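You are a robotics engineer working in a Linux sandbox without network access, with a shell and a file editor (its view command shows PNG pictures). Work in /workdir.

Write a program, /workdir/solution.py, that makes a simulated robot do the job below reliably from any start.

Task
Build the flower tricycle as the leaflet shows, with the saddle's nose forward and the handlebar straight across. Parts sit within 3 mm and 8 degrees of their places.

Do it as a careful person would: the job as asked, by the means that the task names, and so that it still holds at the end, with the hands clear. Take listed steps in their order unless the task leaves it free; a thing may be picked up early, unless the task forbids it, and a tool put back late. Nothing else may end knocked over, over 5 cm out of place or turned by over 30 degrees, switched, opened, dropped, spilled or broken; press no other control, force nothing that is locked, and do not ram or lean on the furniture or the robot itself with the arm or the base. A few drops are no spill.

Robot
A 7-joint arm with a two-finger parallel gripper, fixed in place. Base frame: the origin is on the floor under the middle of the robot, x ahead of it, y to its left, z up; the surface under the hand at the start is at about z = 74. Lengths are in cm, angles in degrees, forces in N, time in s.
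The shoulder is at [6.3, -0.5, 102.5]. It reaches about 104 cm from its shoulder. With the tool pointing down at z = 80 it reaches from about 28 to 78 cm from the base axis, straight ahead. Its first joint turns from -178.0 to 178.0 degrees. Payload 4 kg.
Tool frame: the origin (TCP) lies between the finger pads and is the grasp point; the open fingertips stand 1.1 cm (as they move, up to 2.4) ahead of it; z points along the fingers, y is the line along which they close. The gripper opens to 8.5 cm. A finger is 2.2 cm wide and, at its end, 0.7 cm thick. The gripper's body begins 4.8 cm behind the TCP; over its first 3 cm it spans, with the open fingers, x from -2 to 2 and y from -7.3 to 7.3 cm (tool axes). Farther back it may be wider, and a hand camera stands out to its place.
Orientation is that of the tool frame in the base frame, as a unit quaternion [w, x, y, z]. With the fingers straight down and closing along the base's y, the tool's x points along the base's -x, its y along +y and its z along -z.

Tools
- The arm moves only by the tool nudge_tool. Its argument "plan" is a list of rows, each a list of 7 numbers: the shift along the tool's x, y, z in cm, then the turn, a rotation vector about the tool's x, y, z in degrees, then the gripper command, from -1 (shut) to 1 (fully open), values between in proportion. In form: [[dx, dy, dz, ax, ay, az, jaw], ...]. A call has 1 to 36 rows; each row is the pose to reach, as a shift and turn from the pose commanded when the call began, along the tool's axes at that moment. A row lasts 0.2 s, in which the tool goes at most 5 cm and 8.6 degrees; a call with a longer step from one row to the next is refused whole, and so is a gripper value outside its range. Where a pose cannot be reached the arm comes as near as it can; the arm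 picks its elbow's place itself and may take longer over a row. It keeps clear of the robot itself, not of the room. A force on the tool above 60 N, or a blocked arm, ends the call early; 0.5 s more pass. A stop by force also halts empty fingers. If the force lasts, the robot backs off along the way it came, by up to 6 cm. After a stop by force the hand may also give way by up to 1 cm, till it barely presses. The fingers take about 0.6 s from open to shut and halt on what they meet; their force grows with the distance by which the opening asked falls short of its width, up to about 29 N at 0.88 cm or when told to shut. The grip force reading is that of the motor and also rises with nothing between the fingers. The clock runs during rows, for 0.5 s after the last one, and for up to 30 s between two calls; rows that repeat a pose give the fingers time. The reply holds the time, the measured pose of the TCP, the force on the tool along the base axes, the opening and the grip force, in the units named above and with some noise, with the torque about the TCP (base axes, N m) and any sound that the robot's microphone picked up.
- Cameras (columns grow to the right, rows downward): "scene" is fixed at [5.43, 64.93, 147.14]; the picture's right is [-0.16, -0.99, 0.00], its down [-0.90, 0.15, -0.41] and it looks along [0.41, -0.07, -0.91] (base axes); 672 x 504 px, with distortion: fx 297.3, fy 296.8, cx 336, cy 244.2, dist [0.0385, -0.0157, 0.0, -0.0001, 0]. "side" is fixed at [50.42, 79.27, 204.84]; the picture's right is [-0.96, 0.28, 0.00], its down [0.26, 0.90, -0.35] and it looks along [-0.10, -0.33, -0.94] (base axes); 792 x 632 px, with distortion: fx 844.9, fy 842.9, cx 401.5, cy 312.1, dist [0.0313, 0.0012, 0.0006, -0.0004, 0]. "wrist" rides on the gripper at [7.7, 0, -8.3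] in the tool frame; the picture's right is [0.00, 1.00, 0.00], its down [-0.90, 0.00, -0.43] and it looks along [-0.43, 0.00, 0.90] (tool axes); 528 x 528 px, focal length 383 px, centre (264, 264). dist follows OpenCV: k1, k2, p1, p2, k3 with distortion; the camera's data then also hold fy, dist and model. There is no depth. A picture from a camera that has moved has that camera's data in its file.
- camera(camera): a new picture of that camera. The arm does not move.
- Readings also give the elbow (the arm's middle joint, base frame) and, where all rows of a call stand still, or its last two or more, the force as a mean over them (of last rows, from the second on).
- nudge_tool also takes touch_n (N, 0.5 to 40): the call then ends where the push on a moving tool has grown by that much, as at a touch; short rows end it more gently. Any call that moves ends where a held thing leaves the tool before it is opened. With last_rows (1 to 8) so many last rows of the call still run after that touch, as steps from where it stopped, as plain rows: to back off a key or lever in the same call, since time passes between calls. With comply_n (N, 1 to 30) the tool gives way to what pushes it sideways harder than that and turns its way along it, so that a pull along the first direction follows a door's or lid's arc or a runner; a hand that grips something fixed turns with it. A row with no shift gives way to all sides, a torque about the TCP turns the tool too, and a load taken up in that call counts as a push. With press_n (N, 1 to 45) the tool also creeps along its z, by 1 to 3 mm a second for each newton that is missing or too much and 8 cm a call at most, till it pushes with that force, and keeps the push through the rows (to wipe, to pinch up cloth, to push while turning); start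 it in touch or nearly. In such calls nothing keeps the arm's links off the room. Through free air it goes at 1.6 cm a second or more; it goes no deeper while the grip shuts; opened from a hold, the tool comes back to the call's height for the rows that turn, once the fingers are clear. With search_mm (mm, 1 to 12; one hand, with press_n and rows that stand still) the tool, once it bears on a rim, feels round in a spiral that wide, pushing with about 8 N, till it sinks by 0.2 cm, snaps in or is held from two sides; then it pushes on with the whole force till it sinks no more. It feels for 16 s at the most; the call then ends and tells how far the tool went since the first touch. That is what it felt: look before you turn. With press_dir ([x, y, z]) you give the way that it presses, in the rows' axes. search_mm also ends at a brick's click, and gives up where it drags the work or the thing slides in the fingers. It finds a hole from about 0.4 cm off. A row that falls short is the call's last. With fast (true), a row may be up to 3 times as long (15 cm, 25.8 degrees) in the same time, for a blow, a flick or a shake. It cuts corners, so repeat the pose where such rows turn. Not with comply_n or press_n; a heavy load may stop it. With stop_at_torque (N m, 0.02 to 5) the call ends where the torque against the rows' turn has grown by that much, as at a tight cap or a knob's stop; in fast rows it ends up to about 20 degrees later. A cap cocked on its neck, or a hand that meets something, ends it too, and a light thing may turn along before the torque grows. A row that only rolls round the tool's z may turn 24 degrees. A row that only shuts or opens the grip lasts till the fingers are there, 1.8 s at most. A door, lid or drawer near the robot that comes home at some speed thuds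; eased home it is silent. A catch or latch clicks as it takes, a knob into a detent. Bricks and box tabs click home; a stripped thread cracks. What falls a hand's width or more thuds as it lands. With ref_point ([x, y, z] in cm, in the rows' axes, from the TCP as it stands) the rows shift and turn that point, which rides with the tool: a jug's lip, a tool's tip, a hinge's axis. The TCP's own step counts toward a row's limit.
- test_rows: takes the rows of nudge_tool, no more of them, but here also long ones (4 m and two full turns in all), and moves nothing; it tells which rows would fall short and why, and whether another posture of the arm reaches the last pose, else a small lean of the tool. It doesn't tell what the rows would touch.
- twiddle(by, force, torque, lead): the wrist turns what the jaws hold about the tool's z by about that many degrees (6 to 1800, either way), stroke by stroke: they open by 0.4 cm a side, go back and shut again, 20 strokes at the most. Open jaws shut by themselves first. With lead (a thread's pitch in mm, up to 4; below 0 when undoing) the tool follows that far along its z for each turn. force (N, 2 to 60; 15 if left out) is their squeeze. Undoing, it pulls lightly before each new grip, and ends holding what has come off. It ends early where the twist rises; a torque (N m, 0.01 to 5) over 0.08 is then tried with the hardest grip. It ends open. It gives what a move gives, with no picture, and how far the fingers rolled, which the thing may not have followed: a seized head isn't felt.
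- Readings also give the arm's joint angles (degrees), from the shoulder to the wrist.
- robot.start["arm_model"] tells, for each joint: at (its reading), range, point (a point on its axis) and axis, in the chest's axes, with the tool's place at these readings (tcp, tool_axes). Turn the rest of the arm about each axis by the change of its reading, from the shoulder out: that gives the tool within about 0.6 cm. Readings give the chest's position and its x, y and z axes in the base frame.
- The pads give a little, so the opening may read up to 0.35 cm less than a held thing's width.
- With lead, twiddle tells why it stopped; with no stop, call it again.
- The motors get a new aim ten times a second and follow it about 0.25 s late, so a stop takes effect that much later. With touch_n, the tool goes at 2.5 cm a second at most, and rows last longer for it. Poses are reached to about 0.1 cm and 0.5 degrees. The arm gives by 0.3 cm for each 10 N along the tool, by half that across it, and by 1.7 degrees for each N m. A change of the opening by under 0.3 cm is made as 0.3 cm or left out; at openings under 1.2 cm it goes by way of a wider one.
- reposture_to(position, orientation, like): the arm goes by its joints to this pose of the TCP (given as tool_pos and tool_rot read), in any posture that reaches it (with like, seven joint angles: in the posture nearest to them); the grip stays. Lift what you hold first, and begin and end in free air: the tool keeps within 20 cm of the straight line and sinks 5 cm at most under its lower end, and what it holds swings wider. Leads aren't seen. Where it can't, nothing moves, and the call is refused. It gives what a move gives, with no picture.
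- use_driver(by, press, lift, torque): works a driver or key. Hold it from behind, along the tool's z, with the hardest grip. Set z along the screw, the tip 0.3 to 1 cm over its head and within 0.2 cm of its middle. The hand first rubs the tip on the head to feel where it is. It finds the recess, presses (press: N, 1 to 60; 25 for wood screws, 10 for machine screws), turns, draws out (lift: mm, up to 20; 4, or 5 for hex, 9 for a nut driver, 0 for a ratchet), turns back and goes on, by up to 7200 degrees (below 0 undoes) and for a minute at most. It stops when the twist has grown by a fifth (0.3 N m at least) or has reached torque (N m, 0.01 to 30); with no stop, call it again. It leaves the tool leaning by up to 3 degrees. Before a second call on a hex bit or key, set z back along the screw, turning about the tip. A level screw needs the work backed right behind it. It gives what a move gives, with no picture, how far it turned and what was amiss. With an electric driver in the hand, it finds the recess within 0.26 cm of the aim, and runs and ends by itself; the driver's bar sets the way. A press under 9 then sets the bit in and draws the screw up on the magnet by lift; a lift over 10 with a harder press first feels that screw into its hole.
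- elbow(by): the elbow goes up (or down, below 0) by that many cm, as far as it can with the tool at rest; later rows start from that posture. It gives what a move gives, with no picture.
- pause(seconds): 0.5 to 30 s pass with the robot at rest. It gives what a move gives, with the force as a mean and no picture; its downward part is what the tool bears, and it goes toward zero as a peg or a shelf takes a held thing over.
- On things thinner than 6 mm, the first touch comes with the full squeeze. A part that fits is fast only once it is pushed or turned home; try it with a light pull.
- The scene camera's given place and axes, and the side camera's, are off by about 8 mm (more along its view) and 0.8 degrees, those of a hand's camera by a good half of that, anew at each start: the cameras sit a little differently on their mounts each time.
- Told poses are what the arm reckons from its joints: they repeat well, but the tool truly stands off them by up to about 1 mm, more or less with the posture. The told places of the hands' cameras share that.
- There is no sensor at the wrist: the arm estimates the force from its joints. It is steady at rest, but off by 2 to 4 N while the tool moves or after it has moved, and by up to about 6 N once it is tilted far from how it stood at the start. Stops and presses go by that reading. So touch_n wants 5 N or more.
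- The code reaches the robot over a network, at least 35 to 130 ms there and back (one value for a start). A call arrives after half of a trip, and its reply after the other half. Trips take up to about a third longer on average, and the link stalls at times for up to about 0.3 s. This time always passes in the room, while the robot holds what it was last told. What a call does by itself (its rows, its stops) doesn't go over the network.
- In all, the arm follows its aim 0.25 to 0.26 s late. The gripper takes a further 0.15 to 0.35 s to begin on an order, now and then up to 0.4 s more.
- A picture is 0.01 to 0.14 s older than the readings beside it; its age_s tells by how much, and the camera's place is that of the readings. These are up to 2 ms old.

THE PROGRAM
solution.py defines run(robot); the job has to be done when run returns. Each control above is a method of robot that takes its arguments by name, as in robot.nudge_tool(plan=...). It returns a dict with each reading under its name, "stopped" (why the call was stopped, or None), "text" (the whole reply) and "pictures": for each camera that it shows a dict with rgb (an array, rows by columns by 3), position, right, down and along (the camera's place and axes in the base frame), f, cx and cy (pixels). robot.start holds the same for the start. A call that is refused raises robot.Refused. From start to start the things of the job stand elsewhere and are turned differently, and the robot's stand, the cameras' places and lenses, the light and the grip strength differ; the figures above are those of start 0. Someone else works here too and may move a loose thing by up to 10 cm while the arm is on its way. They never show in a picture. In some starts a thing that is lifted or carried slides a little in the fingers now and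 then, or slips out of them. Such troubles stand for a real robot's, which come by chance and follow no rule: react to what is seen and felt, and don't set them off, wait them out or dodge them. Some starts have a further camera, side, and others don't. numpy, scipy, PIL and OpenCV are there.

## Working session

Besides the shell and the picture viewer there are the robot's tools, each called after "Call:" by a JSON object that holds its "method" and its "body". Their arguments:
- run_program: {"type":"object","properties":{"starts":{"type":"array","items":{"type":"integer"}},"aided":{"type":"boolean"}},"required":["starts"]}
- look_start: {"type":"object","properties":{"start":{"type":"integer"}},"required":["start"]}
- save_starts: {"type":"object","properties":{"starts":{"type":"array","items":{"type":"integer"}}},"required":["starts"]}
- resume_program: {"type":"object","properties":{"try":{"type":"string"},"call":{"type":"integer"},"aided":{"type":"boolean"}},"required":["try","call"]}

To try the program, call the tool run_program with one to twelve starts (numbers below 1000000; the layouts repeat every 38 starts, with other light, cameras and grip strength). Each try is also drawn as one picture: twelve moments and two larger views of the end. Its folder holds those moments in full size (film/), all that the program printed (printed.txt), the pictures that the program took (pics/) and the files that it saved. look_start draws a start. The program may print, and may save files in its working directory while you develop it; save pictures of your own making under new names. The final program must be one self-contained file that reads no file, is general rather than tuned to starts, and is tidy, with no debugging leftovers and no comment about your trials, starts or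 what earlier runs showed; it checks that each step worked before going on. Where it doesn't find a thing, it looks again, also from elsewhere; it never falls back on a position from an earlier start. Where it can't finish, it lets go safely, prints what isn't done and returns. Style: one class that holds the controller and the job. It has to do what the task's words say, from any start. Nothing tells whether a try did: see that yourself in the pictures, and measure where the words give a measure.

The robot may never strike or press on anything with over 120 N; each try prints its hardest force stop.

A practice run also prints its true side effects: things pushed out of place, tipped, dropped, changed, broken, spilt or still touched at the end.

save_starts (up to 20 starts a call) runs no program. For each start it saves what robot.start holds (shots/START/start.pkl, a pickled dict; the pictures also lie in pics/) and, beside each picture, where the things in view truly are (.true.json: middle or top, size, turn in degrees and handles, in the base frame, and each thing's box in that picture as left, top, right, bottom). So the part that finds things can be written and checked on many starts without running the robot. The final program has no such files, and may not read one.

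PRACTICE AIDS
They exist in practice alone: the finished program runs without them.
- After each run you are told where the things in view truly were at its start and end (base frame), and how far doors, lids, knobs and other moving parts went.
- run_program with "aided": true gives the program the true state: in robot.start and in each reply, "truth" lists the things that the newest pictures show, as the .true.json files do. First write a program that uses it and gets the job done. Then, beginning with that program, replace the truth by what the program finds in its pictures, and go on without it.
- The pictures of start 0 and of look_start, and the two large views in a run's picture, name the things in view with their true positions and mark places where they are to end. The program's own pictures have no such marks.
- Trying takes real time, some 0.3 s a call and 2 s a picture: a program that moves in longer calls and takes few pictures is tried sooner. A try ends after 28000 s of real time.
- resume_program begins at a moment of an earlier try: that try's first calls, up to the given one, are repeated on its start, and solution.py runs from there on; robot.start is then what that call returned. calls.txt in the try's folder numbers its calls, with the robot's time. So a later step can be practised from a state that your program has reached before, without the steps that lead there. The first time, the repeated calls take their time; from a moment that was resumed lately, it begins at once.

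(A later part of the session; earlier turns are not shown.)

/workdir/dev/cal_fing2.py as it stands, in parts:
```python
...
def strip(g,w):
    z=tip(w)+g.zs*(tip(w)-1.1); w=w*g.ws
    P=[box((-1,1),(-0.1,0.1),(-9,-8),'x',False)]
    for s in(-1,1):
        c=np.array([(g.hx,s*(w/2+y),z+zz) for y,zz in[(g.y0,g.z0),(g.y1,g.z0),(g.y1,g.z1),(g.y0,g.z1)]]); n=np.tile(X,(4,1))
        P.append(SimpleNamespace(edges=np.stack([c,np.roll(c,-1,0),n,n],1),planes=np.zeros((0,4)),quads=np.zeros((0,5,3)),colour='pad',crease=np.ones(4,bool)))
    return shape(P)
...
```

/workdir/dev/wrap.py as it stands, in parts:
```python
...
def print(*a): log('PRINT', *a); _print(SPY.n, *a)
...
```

```bash
cd /workdir; cat dev/models.py; cut -c1-160 dev/palette.py
```

```text
# ---------------------------------------------------------------- the kit (each part's z is along its peg or axis)

def peg(length, radius, tip, colour, drawn=True):
    return lathe([(-length, tip), (-length + 1.9 * (radius - tip), radius), (0, radius)], colour, drawn=drawn)


def knob(low, high, radius, below, above, colour, **placing):
    """A cylinder with rounded edges."""
    return lathe([(low, radius - below), (low + 0.3 * below, radius - 0.3 * below), (low + below, radius),
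                  (high - above, radius), (high - 0.3 * above, radius - 0.3 * above), (high, radius - above)],
                 colour, **placing)


REAR, FRONT, SEAT, HEAD = (-8.81, 0, 6.13), (8.72, 0, 6.02), (-2.0, 0, 10.8), (2.8, 0, 13.0)
BOARD, PLATFORM, PEG_Y, PIN_Y, HUB_Y, EYE_Y = 1.4, 7.9, 1.95, 7.61, 5.47, 2.6
SPINS = [pose(rotation=Z * spin) for spin in range(0, 360, 15)]
HOLDER_TOP, BLOCK_TOP, RACK_PITCH, RACK_AXIS, REST_AXIS = 3.4, 2.42, 6.5, 5.1, 2.1


def frame_pieces():
    rear, front = np.array(REAR), np.array(FRONT)
    fork = np.array([HEAD[0], 0, 9.26])
    pieces = [slab(rounded(13.97, 6.75, 2.15), 0, BOARD, 'walnut'),
              lathe([(-8.6, 0.33), (-8.2, 0.5), (8.2, 0.5), (8.6, 0.33)], 'wood', rear, Y),
              rod(rear - 3.86 * Y, rear + 3.86 * Y, 0.77, 'gold'), rod((REAR[0], 0, BOARD), rear, 0.5, 'gold'),
              box((REAR[0] - 2, REAR[0] + 2), (-3.5, 3.5), (PLATFORM - 0.3, PLATFORM), 'pale'),
              rod((SEAT[0], 0, BOARD), SEAT, 0.68, 'gold'), hole(SEAT, Z, 0.365),
              rod((HEAD[0], 0, 8.7), HEAD, 0.68, 'gold'), hole(HEAD, Z, 0.365),
              rod(rear, (SEAT[0], 0, 6.2), 0.5, 'gold'), rod((SEAT[0], 0, 6.2), (HEAD[0], 0, 9.64), 0.5, 'gold'),
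              rod(fork - 2.6 * Y, fork + 2.6 * Y, 0.47, 'gold'),
              rod(front - 1.7 * Y, front - EYE_Y * Y, 1.12, 'gold', 24),
              rod(front + 1.7 * Y, front + 3.15 * Y, 1.12, 'gold', 24)]
    for side in (-1, 1):
        stud = np.array([REAR[0], side * PEG_Y, PLATFORM])
        pieces += [rod(stud, stud + Z, 0.32, 'wood'), hole(rear + [0, side * PIN_Y, 0.48], Z, 0.2),
                   rod(fork + side * 2.155 * Y, front + [-0.7, side * 2.155, 0.4], 0.395, 'gold'),
                   box(FRONT[0] + side * 2.81 + np.array([-0.45, 0.45]), (-1.36, 1.36), (BOARD, 2.0), 'walnut')]
    return pieces


def saddle_pieces():
    def outline(inset):
        arcs = [((1.84, 0.24), 0.36, 0, 71.5), ((-1.14, 0.72), 0.845, 71.5, 180),
                ((-1.14, -0.72), 0.845, 180, 288.5), ((1.84, -0.24), 0.36, 288.5, 360)]
        return [np.array(centre) + (radius - inset) * heading(a)[:2]
                for centre, radius, first, last in arcs for a in np.linspace(first, last, 5)]
    levels = [(0.6, 0.27), (0.67, 0.085), (0.83, 0), (1.49, 0), (1.675, 0.085), (1.76, 0.27)]
    seat = [[(*p, z) for p in outline(inset)] for z, inset in levels]
    return [peg(2.05, 0.346, 0.22, 'wood'), lathe([(0, 0.605), (0.6, 0.605)], 'gold'), loft(seat, 'black')]


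def wheel_pieces():
    rim = lathe([(-0.69, 4.38), (-0.57, 4.49), (0.57, 4.49), (0.69, 4.38)], 'brown', count=48)
    faces = [lathe([(0.6, 3.76), (0.73, 3.76)], 'white', axis=side * Z, count=32) for side in (-1, 1)]
    return [rim, *faces, lathe([(-1.59, 1.0), (1.59, 1.0)], 'wood'), hole(1.59 * Z, Z, 0.56), hole(-1.59 * Z, -Z, 0.56)]


def holder_pieces():
    weave = slab(rounded(2.08, 4.0, 2.03), 0, 3.15, 'gold')
    weave.crease[:] = False
    return [weave, slab(rounded(1.83, 3.8, 1.82), 3.05, HOLDER_TOP, 'moss'),
            *[hole((0, side * PEG_Y, HOLDER_TOP), Z, 0.37) for side in (-1, 1)]]


def rack_pieces():
    pieces = [box((-4.5, 4.5), (-9, 9), (0, 0.6), 'wood')]
    for k in (-1, 0, 1):
        pieces += [box((-3.3, 3.3), k * RACK_PITCH + side * np.array([0.78, 1.3]), (0.6, 2.0), 'wood', False)
                   for side in (-1, 1)]
    return pieces


def rest_pieces():
    """The axle's rest; the axle lies along x with the inner face of its head at x = 1.15."""
    pieces = [box((-4, 4), (-2, 2), (0, 0.3), 'wood'), box((1.8, 2.5), (-1.6, 1.6), (0.3, 1.1), 'wood', False),
              box((-2.95, -2.25), (-1.6, 1.6), (0.3, 1.6), 'wood', False)]
    return pieces + [box((x, x + 0.6), (side * 0.55, side * 1.05), (0.3, 2.2), 'wood', False)
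                     for x in (-0.05, -3.55) for side in (-1, 1)]


def leaflet_pieces():
    """The leaflet leans back along its y."""
    sheet = [[(-21, y, z), (21, y, z), (21, y + 0.2, z), (-21, y + 0.2, z)] for y, z in [(-9.65, 0), (3.8, 26.5)]]
    prop = [[(-15, a, z), (15, a, z), (15, b, z), (-15, b, z)] for a, b, z in [(-8, 9.65, 0), (0.5, 1.0, 19)]]
    return [loft(sheet, 'print'), loft(prop, 'white', False)]


def finger_shape(opening):
    """What the hand's camera sees of the fingers and the palm."""
    boxes = hand_boxes(opening, opening)[:FINGER_BOXES // 2]
    return shape([box(xs, side * np.maximum(ys, opening / 2), zs, 'black', False)
                  for xs, ys, zs in boxes.transpose(0, 2, 1) for side in (-1, 1)]
                 + [box((-1, 1), (-3.5, 3.5), (-8, -4.6), 'black', False)])


def strip_shape(opening):
    """The light strips on the edges of the finger pads, on which the hand's camera is checked."""
    tip = fingertip(opening)
    return shape([box((1.1, 1.11), side * (opening / 2 + np.array([0.19, 0.7])), (tip - 3.76, tip - 0.33), 'any')
                  for side in (-1, 1)])


def surface_of(body, spacing):
    """Points spread over the outside of a shape, with their normals and colours; each stands for spacing squared."""
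    chance = np.random.default_rng(0)
    points, normals, colours = [], [], []
    for piece in body.pieces:
        if not len(piece.quads):
            continue
        a, b, c, d, normal = piece.quads.transpose(1, 0, 2)
        ends = np.cumsum(np.linalg.norm(np.cross(d - a, c - b), axis=1) / 2) / spacing ** 2
        k = np.searchsorted(ends, np.arange(0.5, ends[-1]))
        order = np.arange(len(k))[:, None] + chance.integers(1000)
        u, v = order * 0.7548777 % 1, order * 0.5698403 % 1
        first, second = (np.linalg.norm(e[k], axis=1, keepdims=True) + 1e-6 for e in (b - a, d - c))
        v = (np.sqrt(first ** 2 + v * (second ** 2 - first ** 2) + 1e-12) - first + 1e-6 * v) / (second - first + 1e-6)
        v = np.clip(np.where(np.abs(second - first) < 1e-3, order * 0.5698403 % 1, v), 0, 1)
        points.append((a[k] + u * (b - a)[k]) * (1 - v) + (c[k] + u * (d - c)[k]) * v)
        normals.append(normal[k])
        colours += [piece.colour] * len(k)
    points, normals = np.vstack(points), np.vstack(normals)
    depth = np.maximum.reduceat((points + 0.01 * normals) @ body.planes[:, :3].T - body.planes[:, 3], body.firsts, axis=1)
    outside = depth.min(1) > 0
    return SimpleNamespace(points=points[outside], normals=normals[outside], colours=np.array(colours)[outside],
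                           area=spacing ** 2)


def rest_pose(body, up, height=None, yaws=range(0, 360, 15), handy=False):
    """A way to lie on a level top at z = 0: the direction in the shape that points up, and its origin's height.

    Where the shape's z isn't upright, its peg points along x. Parts are put aside only in handy rests."""
    up = unit(up)
    rotation = axes_from(up, -Z if abs(up[2]) < 0.99 else X).T
    lowest = (body.corners @ up).min()
    return SimpleNamespace(pose=pose(Z * (-lowest if height is None else height), rotation), up=up, yaws=yaws, handy=handy)


def leaning(way, degrees):
    return np.asarray(way) * math.sin(math.radians(degrees)) + Z * math.cos(math.radians(degrees))


def flat_grip(middle, closing, width, across, sizes, cost=0.0, floors=()):
    """A grip on two opposite faces; the patch is what the pads should cover, across and along them.

    Floors are faces of the part that the fingertips stay over: (the pose in which the face is on top, its height)."""
    grid = np.linspace(-1, 1, 5)
    patch = [a * sizes[0] * np.asarray(across) + b * sizes[1] * np.cross(closing, across) for a in grid for b in grid]
    return SimpleNamespace(middle=np.array(middle, float), closing=np.array(closing, float), width=width,
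                           patch=np.array(patch), cost=cost, floors=floors)


def rod_grips(middle, axis, width, half_length, cost=0.0, floors=()):
    """The grips from all sides on a round piece."""
    return [flat_grip(middle, turn(axis * spin) @ X, width, axis, (half_length, 0), cost, floors) for spin in range(0, 180, 15)]


def describe_handling(kit):
    """Adds the key colours and their area, the rests, the grips, and the turns that leave each part the same."""
    half, once, side = range(0, 180, 15), [0], heading(71.5)
    flanks = [-side, -side * [1, -1, 1]]
    spins, halves, flips = SPINS, SPINS[::12], (np.eye(4), pose(rotation=X * 180))
    handling = {
        'leaflet': (['print'], 500, [dict(up=Z)], [], []),
        'frame': (['walnut'], 250, [dict(up=Z)],
                  [flat_grip(np.subtract(top, 1.3 * Z), Y, 1.36, Z, (1.0, 0), k) for k, top in enumerate((SEAT, HEAD))], []),
        'block': (['wood'], 250, [dict(up=Z, yaws=half)], [], []),
        'rack': (['wood'], 70, [dict(up=Z, yaws=half)], [], []),
        'rest': (['wood'], 16, [dict(up=Z)], [], []),
        'wheel': (['brown', 'white'], 20,
                  [dict(up=X, height=RACK_AXIS, yaws=half), dict(up=X, yaws=half, handy=True), dict(up=Z, yaws=once),
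                   dict(up=leaning(X, 15), yaws=range(0, 360, 30))],
                  [flat_grip(radius * heading(a), Z, 1.46, heading(a), (0.9, 0.8), cost)
                   for a in range(0, 360, 15) for radius, cost in ((2.55, 0), (3.25, 1.5))]
                  + [g for flip in flips for g in rod_grips(1.25 * flip[:3, 2], Z, 2.0, 0.3, 4, [(flip, 0.73)])],
                  [flip @ spin for flip in flips for spin in spins]),
        'pin': (['red'], 2.5,
                [dict(up=X, handy=True), dict(up=Z, height=BLOCK_TOP, yaws=once), dict(up=Z, yaws=once),
                 dict(up=-Z, yaws=once)],
                [*rod_grips(1.55 * Z, Z, 1.58, 0.43), flat_grip(0.3 * Z, Z, 3.99, X, (0.15, 0.15), 4)], spins),
        'axle': (['blue'], 3.4, [dict(up=X, height=REST_AXIS), dict(up=leaning(X, 84.7), handy=True), dict(up=-Z, yaws=once)],
                 rod_grips(1.05 * Z, Z, 1.99, 0.5), spins),
        'holder': (['moss', 'gold'], 26,
                   [dict(up=Z, yaws=half, handy=True), dict(up=X, handy=True), dict(up=-Z, yaws=half)],
                   [flat_grip(2.3 * Z, X, 4.1, Y, (0.8, 0.9)), flat_grip(1.1 * Z, X, 4.1, Y, (0.8, 0.9), 1),
                    flat_grip(1.7 * Z, Y, 7.85, X, (0.1, 1.0), 4)], halves),
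        'rose': (['rose', 'stem'], 9.5,
                 [dict(up=Z, yaws=once), dict(up=Z, height=BLOCK_TOP, yaws=once), dict(up=-Z, yaws=once),
                  dict(up=leaning(X, 64), handy=True), dict(up=leaning(X, 85), handy=True)],
                 rod_grips(1.5 * Z, Z, 3.45, 0.55), spins),
        'saddle': (['black'], 6.5,
                   [dict(up=Z, height=BLOCK_TOP), dict(up=-Z), dict(up=X, handy=True), dict(up=-X)]
                   + [dict(up=heading(corner)) for corner in (-32, 32)] + [dict(up=leaning(X, tilt)) for tilt in (-56, 58)]
                   + [dict(up=leaning(flank, tilt), handy=tilt == 90) for flank in flanks for tilt in (90, 72)],
                   [flat_grip((0.105, 0, 1.2), X, 4.17, Y, (0.28, 0.42)),
                    flat_grip((-1.14, 0, 1.2), Y, 3.1, X, (0, 0.42), 1),
                    *[flat_grip((0.12, k * 0.29, 1.2), heading(-k * 17.7), 4.31, Z, (0.42, 0), 1.5) for k in (-1, 1)],
                    *[flat_grip((*at, 1.2), Z, 1.11, X, (0.3, 0.3), 3) for at in [(1.5, 0), (-1.2, 1), (-1.2, -1)]]],
                   [np.eye(4)]),
        'handlebar': (['gold'], 9,
                      [dict(up=Z, height=BLOCK_TOP, yaws=half), dict(up=X, handy=True)],
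                      [flat_grip(3.1 * Z, X, 1.18, Y, (0.8, 0.5)), *rod_grips(1.4 * Z, Z, 1.19, 0.8, 3)], halves)}
    for kind, (keys, area, rests, grips, alike) in handling.items():
        body = kit[kind]
        body.keys, body.key_area, body.grips, body.alike = keys, area, grips, alike or [np.eye(4)]
        body.is_part, body.round, body.soft = bool(alike), len(alike) > 2, kind in ('holder', 'rose')
        body.rests = [rest_pose(body, **rest) for rest in rests]


def make_kit():
    caps = [knob(3.06, 4.38, 0.728, 0.22, 0.27, 'white', at=3.39 * Z, axis=side * Y) for side in (-1, 1)]
    kit = {
        'frame': frame_pieces(), 'wheel': wheel_pieces(), 'saddle': saddle_pieces(), 'rack': rack_pieces(),
        'rest': rest_pieces(), 'leaflet': leaflet_pieces(),
        'pin': [peg(1.74, 0.185, 0.06, 'brass'), lathe([(0, 0.38), (0.71, 0.38)], 'red'),
                knob(0.71, 2.29, 0.79, 0.41, 0.31, 'red')],
        'axle': [lathe([(-5.12, 0.27), (-4.77, 0.497), (0, 0.497)], 'wood'), knob(0, 1.87, 0.976, 0.44, 0.24, 'blue')],
        'rose': [peg(2.0, 0.335, 0.19, 'stem'), lathe([(0, 0.6), (0.4, 1.12)], 'stem'),
                 lathe([(0.4, 1.05), (0.6, 1.3), (0.95, 1.57), (1.99, 1.78), (2.4, 0.85)], 'rose')],
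        'holder': holder_pieces(),
        'handlebar': [peg(2.0, 0.346, 0.22, 'wood'), rod((0, 0, 0), 3.39 * Z, 0.595, 'gold'),
                      rod((0, -3.06, 3.39), (0, 3.06, 3.39), 0.585, 'gold'), *caps],
        'block': [box((-10, 10), (-7, 7), (0, BLOCK_TOP), 'wood')]}
    kit = {kind: shape(pieces) for kind, pieces in kit.items()}
    for body in kit.values():
        body.skin = surface_of(body, body.radius / 14)
        body.cloud = np.vstack([surface_of(body, max(0.3, body.radius / 30)).points, body.corners])
    describe_handling(kit)
    return kit


def make_slot(name, kind, place, axis, way, stroke):
    """A part's seat on the frame, the way that it goes in, and how far."""
    return SimpleNamespace(name=name, kind=kind, seat=pose(place, axes_from(axis, X)), way=np.array(way, float),
                           upright=bool(way[2] < -0.5), stroke=stroke, part=None, checked=False, misses=0)


def make_steps():
    """The leaflet's steps in their order."""
    rear, sides = np.array(REAR), (('left', 1), ('right', -1))
    return [*[make_slot(f'{name} rear wheel', 'wheel', rear + side * HUB_Y * Y, Y, -side * Y, 4.7) for name, side in sides],
            *[make_slot(f'{name} linchpin', 'pin', rear + [0, side * PIN_Y, 0.5], Z, -Z, 1.7) for name, side in sides],
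            make_slot('front wheel', 'wheel', (FRONT[0], 0, BOARD + 4.49), Y, -Z, 2.3),
            make_slot('front axle', 'axle', (FRONT[0], -EYE_Y, BOARD + 4.54), -Y, Y, 5.2),
            make_slot('flower holder', 'holder', (REAR[0], 0, PLATFORM), Z, -Z, 1.0),
            *[make_slot(f'{name} rose', 'rose', (REAR[0], side * PEG_Y, PLATFORM + HOLDER_TOP), Z, -Z, 2.0)
              for name, side in sides],
            make_slot('saddle', 'saddle', SEAT, Z, -Z, 2.0), make_slot('handlebar', 'handlebar', HEAD, Z, -Z, 2.0)]


# ---------------------------------------------------------------- colours

# Each colour's mean tone, counted from the table's, and the triangular matrix that brings its spread to one.
PALETTE = [
    ('table', (0.003, -0.001, 0.025), (45.8, 15.2, -0.7, 36.4, 0.2, 4.3)),
    ('table', (0.053, -0.061, 0.281), (39.8, 5.4, -2.0, 30.8, 0.6, 6.6)),
    ('walnut', (0.324, -0.075, -0.623), (31.9, 21.9, -0.2, 18.3, -0.9, 4.5)),
    ('gold', (0.343, -0.808, -0.219), (20.8, 3.4, 0.8, 7.7, -0.4, 3.3)),
    ('brass', (0.240, -0.443, -0.066), (18.8, 5.3, 1.1, 5.3, -1.6, 4.1)),
    ('wood', (0.344, -0.211, -0.324), (30.5, 14.5, 0.0, 14.8, -0.3, 3.0)),
    ('wood', (0.293, -0.220, 0.189), (12.3, 4.6, 4.5, 13.1, 2.5, 9.6)),
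    ('pale', (0.201, -0.149, 0.224), (16.0, 8.9, 2.6, 17.6, -1.8, 5.2)),
    ('brown', (0.410, -0.331, -0.571), (30.8, 12.0, -1.2, 16.8, -1.2, 4.0)),
    ('white', (0.139, 0.038, 0.085), (28.5, 15.9, 1.4, 20.6, -2.1, 2.7)),
    ('black', (0.066, 0.080, -0.908), (22.7, -5.3, 0.2, 16.4, -0.5, 3.9)),
    ('red', (0.926, 0.129, -0.648), (7.9, -2.7, 2.8, 18.6, 0.0, 3.7)),
    ('blue', (-0.225, 0.517, -0.264), (13.3, 7.9, -0.0, 12.4, 2.6, 4.1)),
    ('rose', (0.774, -0.476, -1.455), (12.5, 4.4, 2.9, 7.0, 0.7, 2.9)),
    ('rose', (0.657, -0.527, -0.737), (13.3, 6.0, 2.2, 8.5, 0.6, 2.9)),
    ('rose', (0.392, -0.361, -0.096), (11.8, 5.6, 3.8, 8.8, -2.9, 5.7)),
    ('stem', (-0.197, -0.496, -0.337), (17.5, -2.6, -0.7, 9.4, 1.9, 2.5)),
    ('moss', (-0.061, -0.354, -0.245), (27.5, 3.2, 0.0, 20.4, -0.0, 4.5)),]
ODD_COLOUR = 1.0
```

```bash
cd /workdir; cat dev/S dev/L; grep -n "right linchpin\|MOUNTED" runs/027_start92/log.txt | head -50
```

```text
#!/bin/sh
# S run : plans, troubles and pushes
grep -E "PLAN|LOW|HIGH|GLANCE|DROP|EXAMINED|SHOVE|MOUNTED|PRINT|REFUSED|END|touch_n': 8|press_n|heard|Error|stopped" /workdir/runs/$1/log.txt | awk -v a=${2:-0} '$1>=a' | sed 's/  */ /g' | cut -d' ' -f1,3- | cut -c1-${3:-260}
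#!/bin/sh
# L run from to : compact log
grep -v PICTURE /workdir/runs/$1/log.txt | awk -v a=${2:-0} -v b=${3:-99999} '$1>=a && $1<=b' | sed 's/ e\[[^]]*\]//; s/  */ /g' | cut -d' ' -f1,3- | cut -c1-${4:-220}
79:62 192 MOUNTED left rear wheel 1 True [-0.03,-0.04,-0.01,0.12] err [0.13,0.11,0.06] tilt 90/90
123:90 250 MOUNTED right rear wheel 1 True [-0.0,-0.23,-0.0,0.11] err [0.11,0.11,0.05] tilt 90/90
160:113 288 MOUNTED left linchpin 1 True [-0.1,0.02,0.08,3.64] err [0.09,-0.01,0.06] tilt 4/6
161:113 288 PLAN right linchpin to table cost 12.5 w 3.99 15 0 cpu 7
184:131 327 PLAN right linchpin to head tube cost 7.4 w 1.58 -8 83 cpu 1
225:158 372 MOUNTED head tube 1 True [-0.0,-0.01,-0.01,1.12] err [0.06,-0.0,0.06] tilt 1/5
226:158 372 PLAN right linchpin to right linchpin cost 1.2 w 1.58 0 1 cpu 8
232:163 389 MOUNTED head tube 1 True [-0.01,-0.03,-0.4,0.8] err [0.06,0.01,-0.33] tilt 1/5
235:165 391 MOUNTED head tube 2 True [-0.0,-0.08,-0.2,2.94] err [0.03,0.07,-0.13] tilt 3/5
268:185 416 MOUNTED right linchpin 1 True [-0.03,-0.01,-0.02,1.01] err [0.03,-0.01,-0.45] tilt 1/6
311:213 463 MOUNTED front wheel 1 True [0.09,-0.03,0.02,0.74] err [0.18,0.04,-0.08] tilt 89/90
361:246 524 MOUNTED front axle 1 True [-0.0,-0.34,0.03,0.68] err [-0.02,0.0,0.04] tilt 89/90
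369:251 540 MOUNTED front axle 2 True [0.01,-0.33,0.02,0.66] err [0.04,-0.04,-0.04] tilt 89/90
373:254 546 MOUNTED front axle 1 True [-0.0,-0.37,0.02,0.57] err [0.03,-0.01,-0.04] tilt 89/90
376:256 549 MOUNTED front axle 2 True [0.01,-0.39,0.06,1.46] err [0.02,0.01,-0.03] tilt 88/90
391:265 559 MOUNTED front axle 1 True [-0.0,0.01,0.02,0.42] err [0.02,0.08,0.05] tilt 90/90
431:291 598 MOUNTED flower holder 1 True [-0.02,-0.03,0.11,0.85] err [0.02,0.09,0.14] tilt 1/0
471:317 642 MOUNTED left rose 1 True [0.0,0.01,0.04,1.12] err [0.17,-0.02,-0.0] tilt 1/0
514:346 689 MOUNTED right rose 1 True [-0.01,0.0,-0.07,0.98] err [-0.03,0.11,-0.12] tilt 1/0
562:378 742 MOUNTED head tube 1 True [-0.02,0.01,0.06,1.01] err [-0.02,0.02,0.02] tilt 1/0
569:383 756 MOUNTED head tube 1 True [-0.05,0.02,0.04,1.39] err [0.02,0.03,0.01] tilt 1/0
572:385 758 MOUNTED head tube 2 True [-0.06,-0.0,0.06,1.07] err [0.02,0.05,0.02] tilt 1/0
601:403 781 MOUNTED saddle 1 True [0.01,0.01,-0.07,2.51] err [0.09,0.01,-0.11] tilt 1/0
639:427 823 MOUNTED handlebar 1 True [0.01,0.01,0.06,0.47] err [0.01,-0.0,0.0] tilt 0/0
646:431 835 MOUNTED left rear wheel 2 True [-0.03,-0.03,-0.02,0.16] err [0.13,0.02,-0.02] tilt 90/90
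647:431 835 MOUNTED right rear wheel 2 True [-0.02,-0.22,-0.04,0.42] err [0.05,0.06,-0.04] tilt 90/90
648:431 835 MOUNTED left linchpin 2 True [-0.01,-0.01,0.12,0.68] err [-0.04,-0.07,0.1] tilt 1/6
649:431 835 MOUNTED right linchpin 2 True [-0.03,-0.08,0.23,3.04] err [0.08,0.02,0.0] tilt 3/6
650:431 835 MOUNTED front wheel 2 True [-0.05,0.09,0.08,0.72] err [0.02,0.07,-0.03] tilt 91/90
651:431 835 MOUNTED front axle 2 True [0.02,-0.03,0.02,0.72] err [0.04,0.06,-0.05] tilt 89/90
652:431 835 MOUNTED flower holder 2 True [-0.03,0.02,0.14,0.48] err [0.09,0.02,0.11] tilt 0/0
653:431 835 MOUNTED left rose 2 True [-0.01,-0.01,-0.04,1.32] err [0.02,0.03,-0.07] tilt 1/0
654:431 835 MOUNTED right rose 2 True [-0.06,0.01,0.02,2.48] err [0.04,0.02,-0.01] tilt 2/0
655:431 835 MOUNTED saddle 2 True [-0.03,0.01,0.05,0.54] err [0.01,0.0,-0.05] tilt 0/0
656:431 835 MOUNTED handlebar 2 True [-0.02,0.04,-0.01,0.38] err [-0.02,0.03,-0.13] tilt 1/0
```

```bash
cd /workdir; sh dev/L 027_start92 236 272 240; echo; sh dev/L 027_start92 140 162 240; grep -h "MOUNTED.*linchpin" runs/02[4-7]*/log.txt | cut -d' ' -f3- | awk '{print $2,$4,$6,$8,$10}' | tr '\n' ';' | cut -c1-7000
```

```text
236 locate frame 2 moved [0.01,-0.0,0.0,-0.02,0.04,-0.07] err [0.05,0.01,0.01] tilt 0/0
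236 grip axle [-0.01,-0.0,-0.0,0.1,-0.1,0.2] err [0.02,-0.03,-0.06] tilt 90/89
237 nud 3 [25.99,40.9,81.99] F[-0.6,-0.2,0.6] w 1.96 19.9 
238 locate frame 3 moved [-0.01,0.0,-0.0,-0.08,-0.02,-0.0] err [0.04,0.01,0.0] tilt 0/0
238 grip axle [-0.0,-0.0,-0.0,0.07,-0.06,0.01] err [0.02,-0.08,-0.09] tilt 90/89
239 nud 2 [25.97,40.91,81.97] F[-0.9,0.0,0.3] w 1.96 21.0 
240 nud 9 {'touch_n': 8} [26.77,38.95,81.95] F[-1.5,1.4,-1.3] w 1.96 19.9 
241 locate frame 1 moved [-0.03,-0.05,0.01,0.16,0.22,-0.78] err [0.01,-0.04,0.01] tilt 0/0
241 grip axle [0.03,-0.01,0.03,-0.09,1.51,0.04] err [0.06,-0.03,-0.15] tilt 88/89
242 nud 13 {'touch_n': 8} [27.98,35.81,81.91] F[-1.3,0.6,-3.1] w 1.96 19.7 
243 locate frame 1 moved [-0.0,0.0,-0.01,-0.02,-0.34,1.61] err [0.01,0.07,0.01] tilt 0/0
243 grip axle [0.0,0.0,0.0,-0.02,-0.01,-0.05] err [-0.01,-0.01,-0.09] tilt 90/90
244 nud 3 [28.02,35.77,82.0] F[-0.9,-0.5,-1.7] w 2.96 0.1 
245 nud 6 [27.91,35.86,87.0] F[0.1,1.1,-2.7] w 2.96 0.1 
246 locate frame 1 moved [0.01,-0.05,0.01,0.0,0.03,0.02] err [0.02,0.12,0.01] tilt 0/0
246 MOUNTED front axle 1 True [-0.0,-0.34,0.03,0.68] err [-0.02,0.0,0.04] tilt 89/90
247 nud 3 [27.91,35.85,95.52] F[-1.5,-0.8,-0.2] w 2.96 0.0 
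248 rep 0 [32.35,31.87,99.58] F[0.8,-1.7,-1.0] w 2.96 0.1 [ 47 18 1 95 -6 68 -74]
249 locate frame 1 moved [0.06,-0.08,-0.0,0.0,-0.04,0.18] err [0.08,0.03,0.01] tilt 0/0
250 rep 0 [25.97,37.13,99.59] F[-1.1,0.6,-0.5] w 2.96 0.1 [63 20 -3 92 6 71 62]
251 locate frame 2 moved [0.0,0.05,-0.07,0.2,0.03,-0.14] err [0.08,0.08,-0.06] tilt 0/0
251 MOUNTED front axle 2 True [0.01,-0.33,0.02,0.66] err [0.04,-0.04,-0.04] tilt 89/90
252 rep 0 [24.29,34.14,95.39] F[-1.9,1.4,1.8] w 2.96 0.1 [ 60 16 -1 105 0 58 51]
253 nud 3 [24.28,34.14,95.48] F[-1.1,0.8,0.4] w 8.52 0.0 
254 MOUNTED front axle 1 True [-0.0,-0.37,0.02,0.57] err [0.03,-0.01,-0.04] tilt 89/90
255 nud 4 [27.89,35.73,86.93] F[-2.0,0.4,0.4] w 3.04 0.1 
256 MOUNTED front axle 2 True [0.01,-0.39,0.06,1.46] err [0.02,0.01,-0.03] tilt 88/90
257 nud 11 {'touch_n': 9} [27.87,35.68,82.02] F[-1.4,-0.4,-0.6] w 3.04 0.1 
259 nud 3 [27.88,35.7,82.04] F[-1.4,-0.2,-0.3] w 1.92 22.8 
260 locate frame 1 moved [-0.05,0.03,0.07,-0.2,0.04,0.07] err [0.02,0.11,0.01] tilt 0/0
260 grip axle [-0.01,0.0,-0.0,-0.09,0.11,0.05] err [-0.01,-0.02,-0.01] tilt 88/90
261 nud 3 {'touch_n': 8} [28.05,35.46,81.99] F[-1.1,-0.8,-0.2] w 1.92 23.1 
262 locate frame 1 moved [-0.02,-0.04,0.0,0.06,-0.02,0.04] err [0.01,0.07,0.01] tilt 0/0
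262 grip axle [0.0,-0.0,0.0,0.01,-0.04,-0.05] err [-0.01,-0.04,-0.07] tilt 90/91
263 nud 3 [28.05,35.45,81.98] F[0.5,-1.5,1.1] w 2.96 0.0 
264 nud 6 [28.07,35.51,87.02] F[-1.5,-0.8,-1.2] w 2.92 0.1 
265 locate frame 1 moved [0.02,0.04,0.01,-0.09,0.02,-0.16] err [0.02,0.11,0.01] tilt 0/0
265 MOUNTED front axle 1 True [-0.0,0.01,0.02,0.42] err [0.02,0.08,0.05] tilt 90/90
265 PLAN flower holder to flower holder cost 2.4 w 4.1 15 15 cpu 0
266 nud 3 [28.01,35.53,95.52] F[-3.3,-0.6,-0.6] w 2.92 0.0 
267 rep 0 [76.53,26.6,95.62] F[-1.1,-0.6,0.5] w 2.92 0.0 [ 24 61 2 25 4 81 -24]
268 nud 3 [76.52,26.63,95.66] F[-1.3,-0.6,0.5] w 8.48 0.1 
269 locate holder 1 moved [-0.16,-0.15,-0.01,-0.42,0.04,-0.11] err [0.04,0.03,0.01] tilt 0/0
270 nud 5 [76.27,30.52,82.24] F[-2.3,0.1,-1.3] w 5.2 0.0 
271 locate holder 2 moved [0.02,0.02,0.0,-0.01,0.21,-0.12] err [0.05,0.04,0.01] tilt 0/0
272 nud 12 {'touch_n': 9} [77.56,30.41,77.47] F[-0.9,-1.2,-0.2] w 5.2 0.0 

140 nud 3 [67.01,-0.48,76.77] F[-0.9,-0.3,-0.8] w 1.56 22.4 
141 nud 5 [67.07,-0.51,79.8] F[1.0,0.8,0.1] w 1.56 22.0 
141 LOW 4 4 4 6 7 8 8 8 8 8 8 8 8 6 4 4 4 4 4 4 4 4 4 4 4 5 7 8 9 11 13 15 17 19 19 cpu 0.0
142 glance
143 nud 15 [57.2,10.27,85.37] F[1.5,0.0,0.1] w 1.56 22.4 
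144 nud 15 [46.53,22.03,81.83] F[-1.0,-1.0,0.1] w 1.56 22.5 
145 glance
146 nud 20 [36.66,32.79,96.41] F[0.8,-1.0,0.5] w 1.56 21.6 
147 ELBOW 4.3 [ 44. -4. 120.] -> [ 42. 6. 124.]
147 elb 0 {'by': 4.3} [36.65,32.8,96.46] F[0.1,-2.0,-0.4] w 1.56 21.8 
148 locate frame 1 moved [0.07,-0.08,-0.01,-0.42,-0.2,-0.15] err [0.08,-0.08,0.01] tilt 0/0
148 grip pin [0.02,0.02,0.01,0.03,-0.42,0.19] err [-0.0,0.02,-0.08] tilt 0/0
149 nud 2 [36.67,32.79,96.45] F[0.0,-1.4,-0.2] w 1.56 23.0 
150 locate frame 2 moved [-0.0,-0.0,-0.0,-0.04,0.01,-0.0] err [0.08,-0.08,0.01] tilt 0/0
150 grip pin [0.0,0.0,-0.0,0.02,-0.05,0.02] err [0.01,0.01,-0.09] tilt 0/0
151 nud 4 [36.74,32.79,91.44] F[1.6,-4.0,2.4] w 1.56 22.1 
152 locate frame 3 moved [-0.02,0.03,0.0,0.04,0.13,0.44] err [0.06,-0.06,0.01] tilt 0/0
152 grip pin [-0.01,-0.0,-0.0,0.07,0.81,-0.16] err [-0.02,0.01,-0.1] tilt 1/0
153 nud 2 [36.78,32.75,91.53] F[1.6,-3.6,3.2] w 1.56 22.2 
154 nud 10 {'touch_n': 8} [36.71,32.72,89.08] F[0.8,-2.4,5.8] w 1.56 22.1 
155 locate frame 1 moved [-0.03,0.04,-0.0,0.09,-0.09,0.45] err [0.02,-0.02,0.01] tilt 0/0
155 grip pin [-0.01,-0.01,-0.01,-0.09,-0.33,0.14] err [0.05,0.04,-0.1] tilt 0/0
156 nud 3 [36.72,32.72,89.08] F[1.2,-1.8,1.3] w 2.44 0.1 
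157 nud 6 [40.68,29.74,89.56] F[1.2,-3.4,0.3] w 2.44 0.0 
158 locate frame 1 moved [0.04,-0.03,-0.0,-0.07,-0.15,-0.72] err [0.07,-0.05,0.0] tilt 0/0
158 MOUNTED head tube 1 True [-0.0,-0.01,-0.01,1.12] err [0.06,-0.0,0.06] tilt 1/5
158 PLAN right linchpin to right linchpin cost 1.2 w 1.58 0 1 cpu 8
159 nud 3 [40.65,29.71,97.92] F[1.7,-1.7,0.1] w 2.44 0.1 
160 rep 0 [32.47,33.32,99.95] F[-0.5,-1.7,-2.4] w 2.44 0.0 [ 28 30 -8 85 -23 84 90]
161 rep 0 [31.13,34.09,95.38] F[-0.2,-0.8,-0.3] w 2.44 0.1 [53 21 0 98 0 61 43]
162 nud 3 [31.13,34.09,95.39] F[-0.2,-0.8,-0.3] w 8.52 0.1 
left 1 [0.08,0.01,-0.05,3.51] [0.09,-0.04,0.04] 4/6;right 1 [-0.08,-0.01,0.02,3.34] [0.05,0.13,0.12] 3/6;left 1 [0.0,0.01,-0.11,0.67] [-0.11,-0.01,-0.04] 1/2;right 1 [-0.01,0.01,-0.04,1.13] [-0.04,-0.07,0.02] 1/2;left 1 [-0.08,0.01,0.12,4.6] [-0.12,0.09,0.17] 5/7;right 1 [0.1,-0.0,-0.09,4.19] [-0.07,0.07,-0.04] 4/7;left 2 [-0.03,0.01,0.43,1.46] [-0.01,0.02,0.45] 1/7;right 2 [0.08,-0.03,-0.12,3.27] [-0.06,-0.03,-0.1] 3/7;left 1 [-0.08,0.01,-0.04,3.89] [0.1,-0.07,-0.07] 4/6;right 1 [-0.1,0.01,0.08,3.55] [0.03,0.02,0.06] 4/6;left 1 [0.09,0.01,-0.13,4.19] [-0.07,-0.05,-0.09] 4/6;right 1 [-0.07,0.01,0.09,3.84] [-0.04,-0.02,0.1] 4/6;left 2 [0.09,-0.0,-0.06,3.8] [-0.09,0.06,-0.04] 4/6;right 2 [-0.07,0.01,-0.09,2.81] [-0.1,0.07,-0.08] 3/6;left 1 [0.09,0.03,0.13,3.51] [-0.04,0.02,0.17] 4/6;right 1 [0.08,-0.01,-0.14,3.0] [-0.01,-0.02,-0.16] 3/6;left 2 [0.06,-0.01,-0.15,2.74] [-0.04,0.07,-0.15] 3/6;right 2 [0.05,-0.02,-0.1,2.69] [0.02,0.07,-0.09] 3/6;left 1 [-0.09,0.01,0.01,3.4] [-0.03,0.02,-0.04] 4/6;right 1 [0.08,-0.01,-0.06,3.6] [0.05,-0.05,-0.13] 3/6;left 1 [0.1,-0.01,0.07,4.23] [0.06,0.09,0.12] 4/6;right 1 [0.08,-0.01,-0.15,3.07] [-0.05,-0.01,-0.16] 3/6;left 2 [0.07,-0.0,-0.07,2.95] [-0.01,0.05,-0.07] 3/6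;right 2 [0.07,-0.02,-0.22,2.32] [-0.0,0.04,-0.2] 2/6;left 1 [-0.1,-0.01,0.04,3.98] [0.07,-0.16,0.11] 4/6;right 1 [0.09,-0.0,-0.09,2.96] [-0.03,-0.08,-0.07] 3/7;left 1 [0.08,0.0,-0.13,3.65] [0.02,-0.07,-0.04] 4/6;right 1 [0.07,-0.02,-0.0,3.97] [0.01,0.04,0.08] 4/6;left 2 [0.03,0.02,-0.23,1.7] [0.03,-0.03,-0.18] 2/6;right 2 [0.05,-0.01,-0.15,2.15] [0.02,0.03,-0.09] 2/6;left 1 [-0.04,0.02,-0.16,2.17] [-0.15,-0.02,-0.16] 2/4;right 1 [-0.09,0.02,0.11,4.59] [0.02,0.11,0.16] 5/6;left 2 [-0.07,0.01,-0.08,3.6] [0.02,0.03,-0.05] 3/6;right 2 [-0.1,-0.0,-0.13,3.99] [-0.07,0.09,-0.07] 4/6;left 1 [-0.02,0.02,-0.14,1.66] [-0.13,-0.0,-0.21] 2/3;right 1 [-0.09,-0.01,0.03,4.57] [-0.02,0.17,0.05] 5/6;left 2 [-0.04,0.01,-0.1,2.54] [-0.02,0.04,-0.14] 3/5;right 2 [-0.08,-0.02,-0.12,3.28] [-0.01,0.16,-0.11] 3/6;left 1 [0.08,0.02,0.03,4.0] [0.05,0.02,0.08] 4/6;right 1 [-0.07,-0.0,0.02,2.91] [-0.06,0.1,0.07] 3/5;left 2 [0.08,-0.03,-0.02,3.44] [-0.01,0.11,-0.01] 4/6;right 2 [-0.06,-0.01,-0.11,3.03] [-0.04,0.06,-0.05] 3/6;left 1 [-0.09,-0.0,-0.12,3.89] [-0.27,0.07,-0.18] 4/6;left 1 [-0.01,-0.01,-0.05,0.98] [0.0,0.01,0.02] 1/2;right 1 [-0.04,-0.02,-0.11,2.27] [-0.05,-0.05,-0.11] 2/4;left 2 [-0.09,-0.0,-0.13,3.49] [0.05,-0.07,-0.06] 3/5;right 2 [-0.07,-0.0,-0.01,3.4] [0.0,0.09,0.04] 3/6;left 1 [0.07,0.03,0.02,4.02] [0.07,0.06,0.08] 4/6;right 1 [-0.09,0.0,-0.04,4.51] [0.03,0.05,0.04] 5/6;left 2 [0.1,-0.01,0.11,3.09] [0.04,0.05,0.12] 3/6;right 2 [-0.04,-0.02,-0.16,2.28] [-0.06,-0.02,-0.13] 2/6;left 1 [-0.1,0.03,0.09,3.77] [0.1,-0.03,0.05] 4/6;right 1 [-0.1,-0.01,-0.13,3.7] [0.06,0.11,-0.17] 4/6;left 1 [-0.1,0.02,0.0,4.4] [-0.07,-0.04,-0.06] 4/7;right 1 [0.08,-0.01,0.01,3.95] [-0.01,-0.01,0.02] 4/6;left 2 [-0.05,-0.01,0.07,2.36] [-0.05,-0.06,0.08] 2/7;right 2 [0.07,0.0,-0.1,3.37] [0.04,0.03,-0.08] 4/6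;left 1 [-0.1,0.0,0.07,3.65] [0.01,-0.07,0.07] 4/6;right 1 [-0.08,-0.01,-0.02,3.53] [-0.02,0.01,-0.06] 4/6;left 2 [-0.06,0.0,-0.15,2.46] [-0.08,-0.09,-0.15] 2/6;right 2 [-0.08,-0.01,-0.03,2.84] [-0.04,0.02,-0.02] 3/6;left 1 [-0.11,-0.01,-0.03,4.17] [0.06,-0.25,0.04] 4/6;right 1 [0.08,-0.01,-0.17,2.88] [0.05,-0.14,-0.15] 3/6;left 2 [-0.04,0.03,-0.35,1.41] [-0.02,-0.07,-0.29] 1/6;right 2 [0.01,-0.0,-0.49,0.84] [0.18,-0.12,-0.43] 1/6;left 1 [-0.05,0.02,-0.01,2.94] [-0.26,0.02,-0.08] 3/5;right 1 [-0.09,-0.02,-0.02,4.26] [-0.14,-0.21,-0.1] 4/7;left 2 [-0.04,0.01,0.01,1.2] [-0.11,0.03,-0.06] 1/6;right 2 [-0.04,-0.05,0.31,2.61] [-0.08,-0.05,0.26] 2/7;left 1 [0.04,0.01,-0.11,1.12] [0.04,0.01,-0.05] 1/2;right 1 [0.07,-0.02,-0.11,3.01] [0.01,0.06,-0.07] 3/6;left 2 [0.02,0.01,-0.07,1.0] [0.01,-0.01,-0.1] 1/3;right 2 [0.07,-0.01,-0.19,2.93] [0.02,0.04,-0.15] 3/6;left 1 [-0.09,0.02,-0.2,3.35] [0.02,-0.13,-0.21] 4/6;right 1 [-0.1,-0.0,0.0,3.58] [-0.05,-0.05,-0.02] 4/7;left 2 [-0.06,-0.0,-0.04,2.47] [0.07,-0.12,-0.08] 3/6;right 2 [-0.05,-0.02,-0.49,2.3] [0.04,-0.08,-0.51] 3/7;left 1 [-0.1,0.02,0.08,3.64] [0.09,-0.01,0.06] 4/6;right 1 [-0.03,-0.01,-0.02,1.01] [0.03,-0.01,-0.45] 1/6;left 2 [-0.01,-0.01,0.12,0.68] [-0.04,-0.07,0.1] 1/6;right 2 [-0.03,-0.08,0.23,3.04] [0.08,0.02,0.0] 3/6;
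```

```bash
cd /workdir; sh dev/L 027_start92 163 186 240; echo; for r in 027_start73 027_start101 027_start105 027_start76 027_start77; do sh dev/S $r | grep -B1 "MOUNTED.*linchpin 1" | grep touch; done; ls runs/027_start92; tail -30 runs/027_start92/printed.txt | cut -c1-200
```

```text
163 MOUNTED head tube 1 True [-0.01,-0.03,-0.4,0.8] err [0.06,0.01,-0.33] tilt 1/5
164 nud 3 [35.2,34.56,94.87] F[-0.2,0.9,-1.5] w 2.68 0.0 
165 MOUNTED head tube 2 True [-0.0,-0.08,-0.2,2.94] err [0.03,0.07,-0.13] tilt 3/5
166 nud 2 [34.87,34.88,95.15] F[-0.6,1.3,0.9] w 2.68 0.0 
167 nud 12 {'touch_n': 9} [34.98,34.75,90.08] F[-1.3,-1.6,-1.7] w 2.68 0.0 
169 nud 3 [34.98,34.76,90.1] F[-0.1,-2.2,-1.1] w 1.6 23.4 
170 nud 5 [34.98,34.72,93.12] F[0.6,1.1,-2.6] w 1.6 22.8 
170 LOW 16 16 16 16 14 14 13 14 14 14 14 14 cpu 0.0
171 glance
172 nud 15 [42.77,46.01,93.11] F[0.9,0.0,1.6] w 1.6 22.7 
173 locate frame 1 moved [-0.06,0.11,0.0,-0.04,0.01,-0.14] err [0.01,0.05,0.0] tilt 0/0
173 grip pin [-0.01,-0.02,-0.0,1.11,-0.6,-0.03] err [-0.03,0.03,-0.14] tilt 1/3
174 nud 3 [42.61,46.14,90.99] F[0.3,-1.5,-0.5] w 1.6 23.2 
175 locate frame 2 moved [-0.01,0.01,-0.0,-0.06,-0.06,0.01] err [-0.0,0.06,0.0] tilt 0/0
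175 grip pin [-0.0,0.03,-0.0,-0.84,-0.12,-0.0] err [-0.01,0.04,-0.16] tilt 1/2
176 nud 4 [42.65,46.07,85.93] F[0.0,-1.5,0.1] w 1.6 23.0 
177 locate frame 3 moved [-0.0,0.0,0.0,-0.09,-0.04,0.02] err [-0.0,0.06,0.0] tilt 0/0
177 grip pin [-0.0,-0.01,-0.01,0.34,-0.12,0.02] err [0.01,0.07,-0.19] tilt 0/2
178 nud 2 [42.65,46.08,85.95] F[0.1,-1.3,0.0] w 1.6 23.1 
179 nud 9 {'touch_n': 8} [42.7,46.09,84.18] F[-1.0,0.0,0.8] w 1.6 23.1 stopped in row 9: TOUCH
180 locate frame 1 moved [0.01,-0.03,0.0,0.01,0.16,0.15] err [0.0,0.03,0.01] tilt 0/0
180 grip pin [0.02,0.01,0.03,-0.28,-0.1,-0.01] err [0.03,0.0,-0.18] tilt 1/2
181 nud 3 {'touch_n': 8} [42.69,46.12,84.16] F[-0.3,-1.3,-0.8] w 1.6 23.0 stopped in row 3: TOUCH
182 locate frame 1 moved [0.01,-0.01,0.0,-0.02,0.01,0.04] err [0.01,0.02,0.01] tilt 0/0
182 grip pin [-0.0,0.0,0.0,-0.03,0.11,-0.02] err [0.02,0.03,-0.2] tilt 0/3
183 nud 3 [42.7,46.11,84.16] F[-0.2,-1.1,-1.7] w 2.48 0.0 
184 nud 6 [42.68,45.99,89.15] F[0.8,-1.3,0.0] w 2.48 0.1 
185 locate frame 1 moved [-0.02,0.03,-0.01,-0.03,-0.1,-0.15] err [-0.01,0.05,-0.0] tilt 0/0
185 MOUNTED right linchpin 1 True [-0.03,-0.01,-0.02,1.01] err [0.03,-0.01,-0.45] tilt 1/6
185 PLAN front wheel to front wheel cost 2.5 w 1.46 0 0 cpu 2
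186 nud 2 [42.71,45.99,95.45] F[1.5,1.1,-1.3] w 2.48 0.0 

130 nud 4 {'touch_n': 8} [17.61,41.43,84.04] e[0.13,0.04,0.63] F[-0.4,1.3,0.2] w 1.52 23.9 stopped in row 4: TOUCH
197 nud 9 {'touch_n': 8} [28.61,29.74,83.76] e[0.03,0.1,0.23] F[-1.3,4.6,3.1] w 1.6 25.6 
122 nud 9 {'touch_n': 8} [53.43,42.09,83.92] e[0.08,-0.02,0.26] F[-0.7,-0.6,4.9] w 1.55 26.5 
173 nud 9 {'touch_n': 8} [42.91,54.31,83.89] e[-0.01,0.04,0.22] F[0.7,-0.6,4.0] w 1.6 23.5 
115 nud 9 {'touch_n': 8} [53.19,20.53,83.78] e[0.04,0.07,0.13] F[-0.3,1.4,2.5] w 1.55 38.1 
191 nud 9 {'touch_n': 8} [61.51,34.49,83.83] e[-0.0,-0.0,0.21] F[0.9,0.1,4.0] w 1.59 39.9 
140 nud 9 {'touch_n': 8} [17.19,36.4,83.75] e[-0.01,-0.02,0.13] F[0.8,0.7,1.9] w 1.56 26.3 
209 nud 9 {'touch_n': 8} [31.78,29.82,83.99] e[0.05,0.0,0.38] F[0.2,1.8,0.3] w 1.56 26.2 stopped in row 9: TOUCH
175 nud 9 {'touch_n': 8} [32.72,59.76,83.8] e[0.01,0.03,0.16] F[1.4,-0.6,3.0] w 1.57 28.6 
244 nud 9 {'touch_n': 8} [20.2,50.1,83.76] e[0.02,0.02,0.12] F[0.1,0.2,4.0] w 1.57 28.9 
calls.txt
film
film.png
log.txt
marks.pk
pics
printed.txt
solution.py
states.pk
431 The tricycle is built.
```

```bash
cd /workdir; sh dev/L 027_start92 80 91 200; grep -h "MOUNTED.*rear wheel" runs/02[3-7]*/log.txt | cut -d' ' -f3- | awk '{split($7,a,","); s=($2=="left")?1:-1; printf "%s%s:%.2f ", substr($2,1,1),$5, s*a[2]}'; echo; echo axle; grep -h "MOUNTED.*front axle" runs/02[3-7]*/log.txt | cut -d' ' -f3- | awk '{split($6,a,","); printf "%s:%.2f ", $4, -a[2]}'
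```

```text
80 locate frame 2 moved [0.0,0.01,-0.0,0.04,0.0,0.01] err [0.13,0.12,0.01] tilt 0/0
80 grip wheel [-0.0,0.0,0.0,0.01,0.1,-0.02] err [0.02,0.15,0.02] tilt 90/90
81 nud 3 [41.61,48.38,85.12] F[-0.8,0.2,-0.7] w 1.4 23.7 
82 locate frame 3 moved [0.0,0.01,0.0,0.01,0.01,0.04] err [0.13,0.12,0.01] tilt 0/0
82 grip wheel [-0.0,-0.0,0.0,0.0,0.07,0.01] err [0.09,0.13,0.05] tilt 90/90
83 nud 2 [41.61,48.39,85.13] F[-0.8,0.0,-0.8] w 1.4 23.4 
84 nud 8 {'touch_n': 8} [42.4,46.43,85.11] F[-0.1,-1.3,-1.3] w 1.4 23.1 
85 locate frame 1 moved [0.02,0.02,-0.0,0.16,0.13,-0.14] err [0.15,0.14,0.01] tilt 0/0
85 grip wheel [0.01,0.01,-0.01,-0.15,-0.14,-0.12] err [0.13,0.07,0.05] tilt 90/90
86 nud 12 {'touch_n': 8} [43.7,43.74,85.15] F[-0.5,-2.6,-1.5] w 1.4 23.0 
87 locate frame 1 moved [0.12,-0.07,0.0,-0.09,-0.07,-0.55] err [0.07,0.07,0.01] tilt 0/0
87 grip wheel [-0.0,0.0,-0.01,-0.06,-0.27,0.16] err [0.02,0.1,0.09] tilt 90/90
88 nud 3 [43.63,43.72,85.18] F[0.5,-0.7,-0.1] w 2.36 0.1 
89 nud 6 [43.63,43.71,90.16] F[-1.0,-0.3,0.1] w 2.36 0.0 
90 locate frame 1 moved [0.01,-0.02,-0.01,-0.22,-0.14,0.15] err [0.08,0.05,-0.0] tilt 0/0
90 MOUNTED right rear wheel 1 True [-0.0,-0.23,-0.0,0.11] err [0.11,0.11,0.05] tilt 90/90
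90 PLAN left linchpin to left linchpin cost 1.0 w 1.58 0 0 cpu 5
91 nud 2 [43.62,43.7,95.52] F[0.9,-0.9,0.2] w 2.36 0.1 
l1:0.00 r1:-0.02 l2:0.00 r2:-0.02 l1:-0.02 r1:-0.01 l1:-0.02 r1:0.01 l2:-0.02 r2:-0.12 l1:0.02 r1:0.02 l2:-0.02 r2:0.00 l1:-0.00 r1:0.03 l2:-0.07 r2:0.03 l1:-0.03 r1:-0.02 l1:0.02 r1:-0.01 l1:-0.02 r1:-0.03 l2:-0.03 r2:-0.01 l1:0.01 r1:-0.02 l1:0.01 r1:0.04 l2:0.04 r2:0.05 l1:-0.02 r1:0.01 l2:-0.02 r2:0.01 l1:-0.03 r1:0.08 l1:-0.01 r1:0.04 l2:0.00 r2:0.03 l1:-0.06 r1:0.03 l1:0.11 r1:0.01 l2:0.14 r2:-0.01 l1:0.01 r1:-0.01 l2:0.03 r2:0.01 l1:0.01 r1:-0.00 l2:0.04 r2:-0.00 l1:0.01 r1:-0.00 l2:0.00 r2:0.05 l1:0.09 r1:-0.01 l1:-0.02 r1:0.01 l2:0.00 r2:0.02 l1:0.03 r1:-0.02 l2:-0.02 r2:0.04 l1:-0.04 r1:0.06 l1:0.01 r1:-0.03 l2:0.04 r2:0.01 l1:-0.02 r1:0.03 l2:-0.03 r2:-0.00 l1:0.02 r1:0.02 l2:-0.02 r2:0.02 l1:0.19 r1:-0.03 l2:0.12 r2:0.02 l1:0.02 r1:-0.00 l2:-0.03 r2:-0.03 l1:0.01 r1:0.03 l2:0.01 r2:0.00 l1:-0.04 r1:0.23 l2:-0.03 r2:0.22 
axle
1:0.02 2:0.03 1:0.12 2:0.06 1:0.01 2:0.17 1:-0.09 2:0.04 1:-0.02 1:0.00 2:-0.00 1:0.03 1:0.03 2:0.11 1:-0.02 2:0.09 1:-0.01 1:0.00 2:0.13 1:-0.02 1:-0.06 2:0.04 1:-0.00 2:0.09 1:-0.02 2:0.06 1:0.00 2:0.07 1:0.08 2:0.19 1:0.04 2:0.11 1:-0.01 2:0.06 1:-0.02 2:-0.05 1:-0.00 2:-0.07 1:-0.04 2:0.01 1:-0.06 2:-0.06 1:-0.01 2:0.09 1:0.34 2:0.33 1:0.37 2:0.39 1:-0.01 2:0.03 
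```

```bash
cd /workdir; ls runs | python3 -c "
import sys,collections
d=collections.defaultdict(list)
for l in sys.stdin:
    l=l.strip()
    if 'start' in l:
        n,s=l.split('_start'); d[int(''.join(c for c in s if c.isdigit()) or 0)%38].append(n)
print({k:d[k][-1] if d[k] else None for k in range(38)})"; du -sh runs; df -h /workdir | tail -1; cat dev/ed.py
```

```text
{0: '027', 1: '027', 2: '019', 3: '022', 4: '021', 5: '021', 6: '022', 7: '021', 8: '022', 9: '022', 10: '022', 11: '016', 12: '022', 13: '026', 14: '019', 15: '021', 16: '027', 17: '023', 18: '013', 19: '019', 20: '026', 21: '023', 22: '023', 23: '023', 24: '024', 25: '027', 26: '024', 27: '025', 28: '017', 29: '027', 30: '025', 31: '021', 32: '025', 33: '019', 34: '025', 35: '027', 36: '026', 37: '026'}
6.6G	runs
/dev/vda        252G  9.1G   73G  12% /
import sys
class Ed:
    def __init__(s,name): s.p=f'/workdir/dev/{name}.py'; s.s=open(s.p).read()
    def rep(s,a,b,n=1):
        assert a in s.s,'MISSING: '+a
        s.s=s.s.replace(a,b,n); return s
    def span(s,a,b,new):
        i=s.s.index(a); j=s.s.index(b,i+1); s.s=s.s[:i]+new+s.s[j:]; return s
    def __enter__(s): return s
    def __exit__(s,t,*a):
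        if t is None: open(s.p,'w').write(s.s)
```

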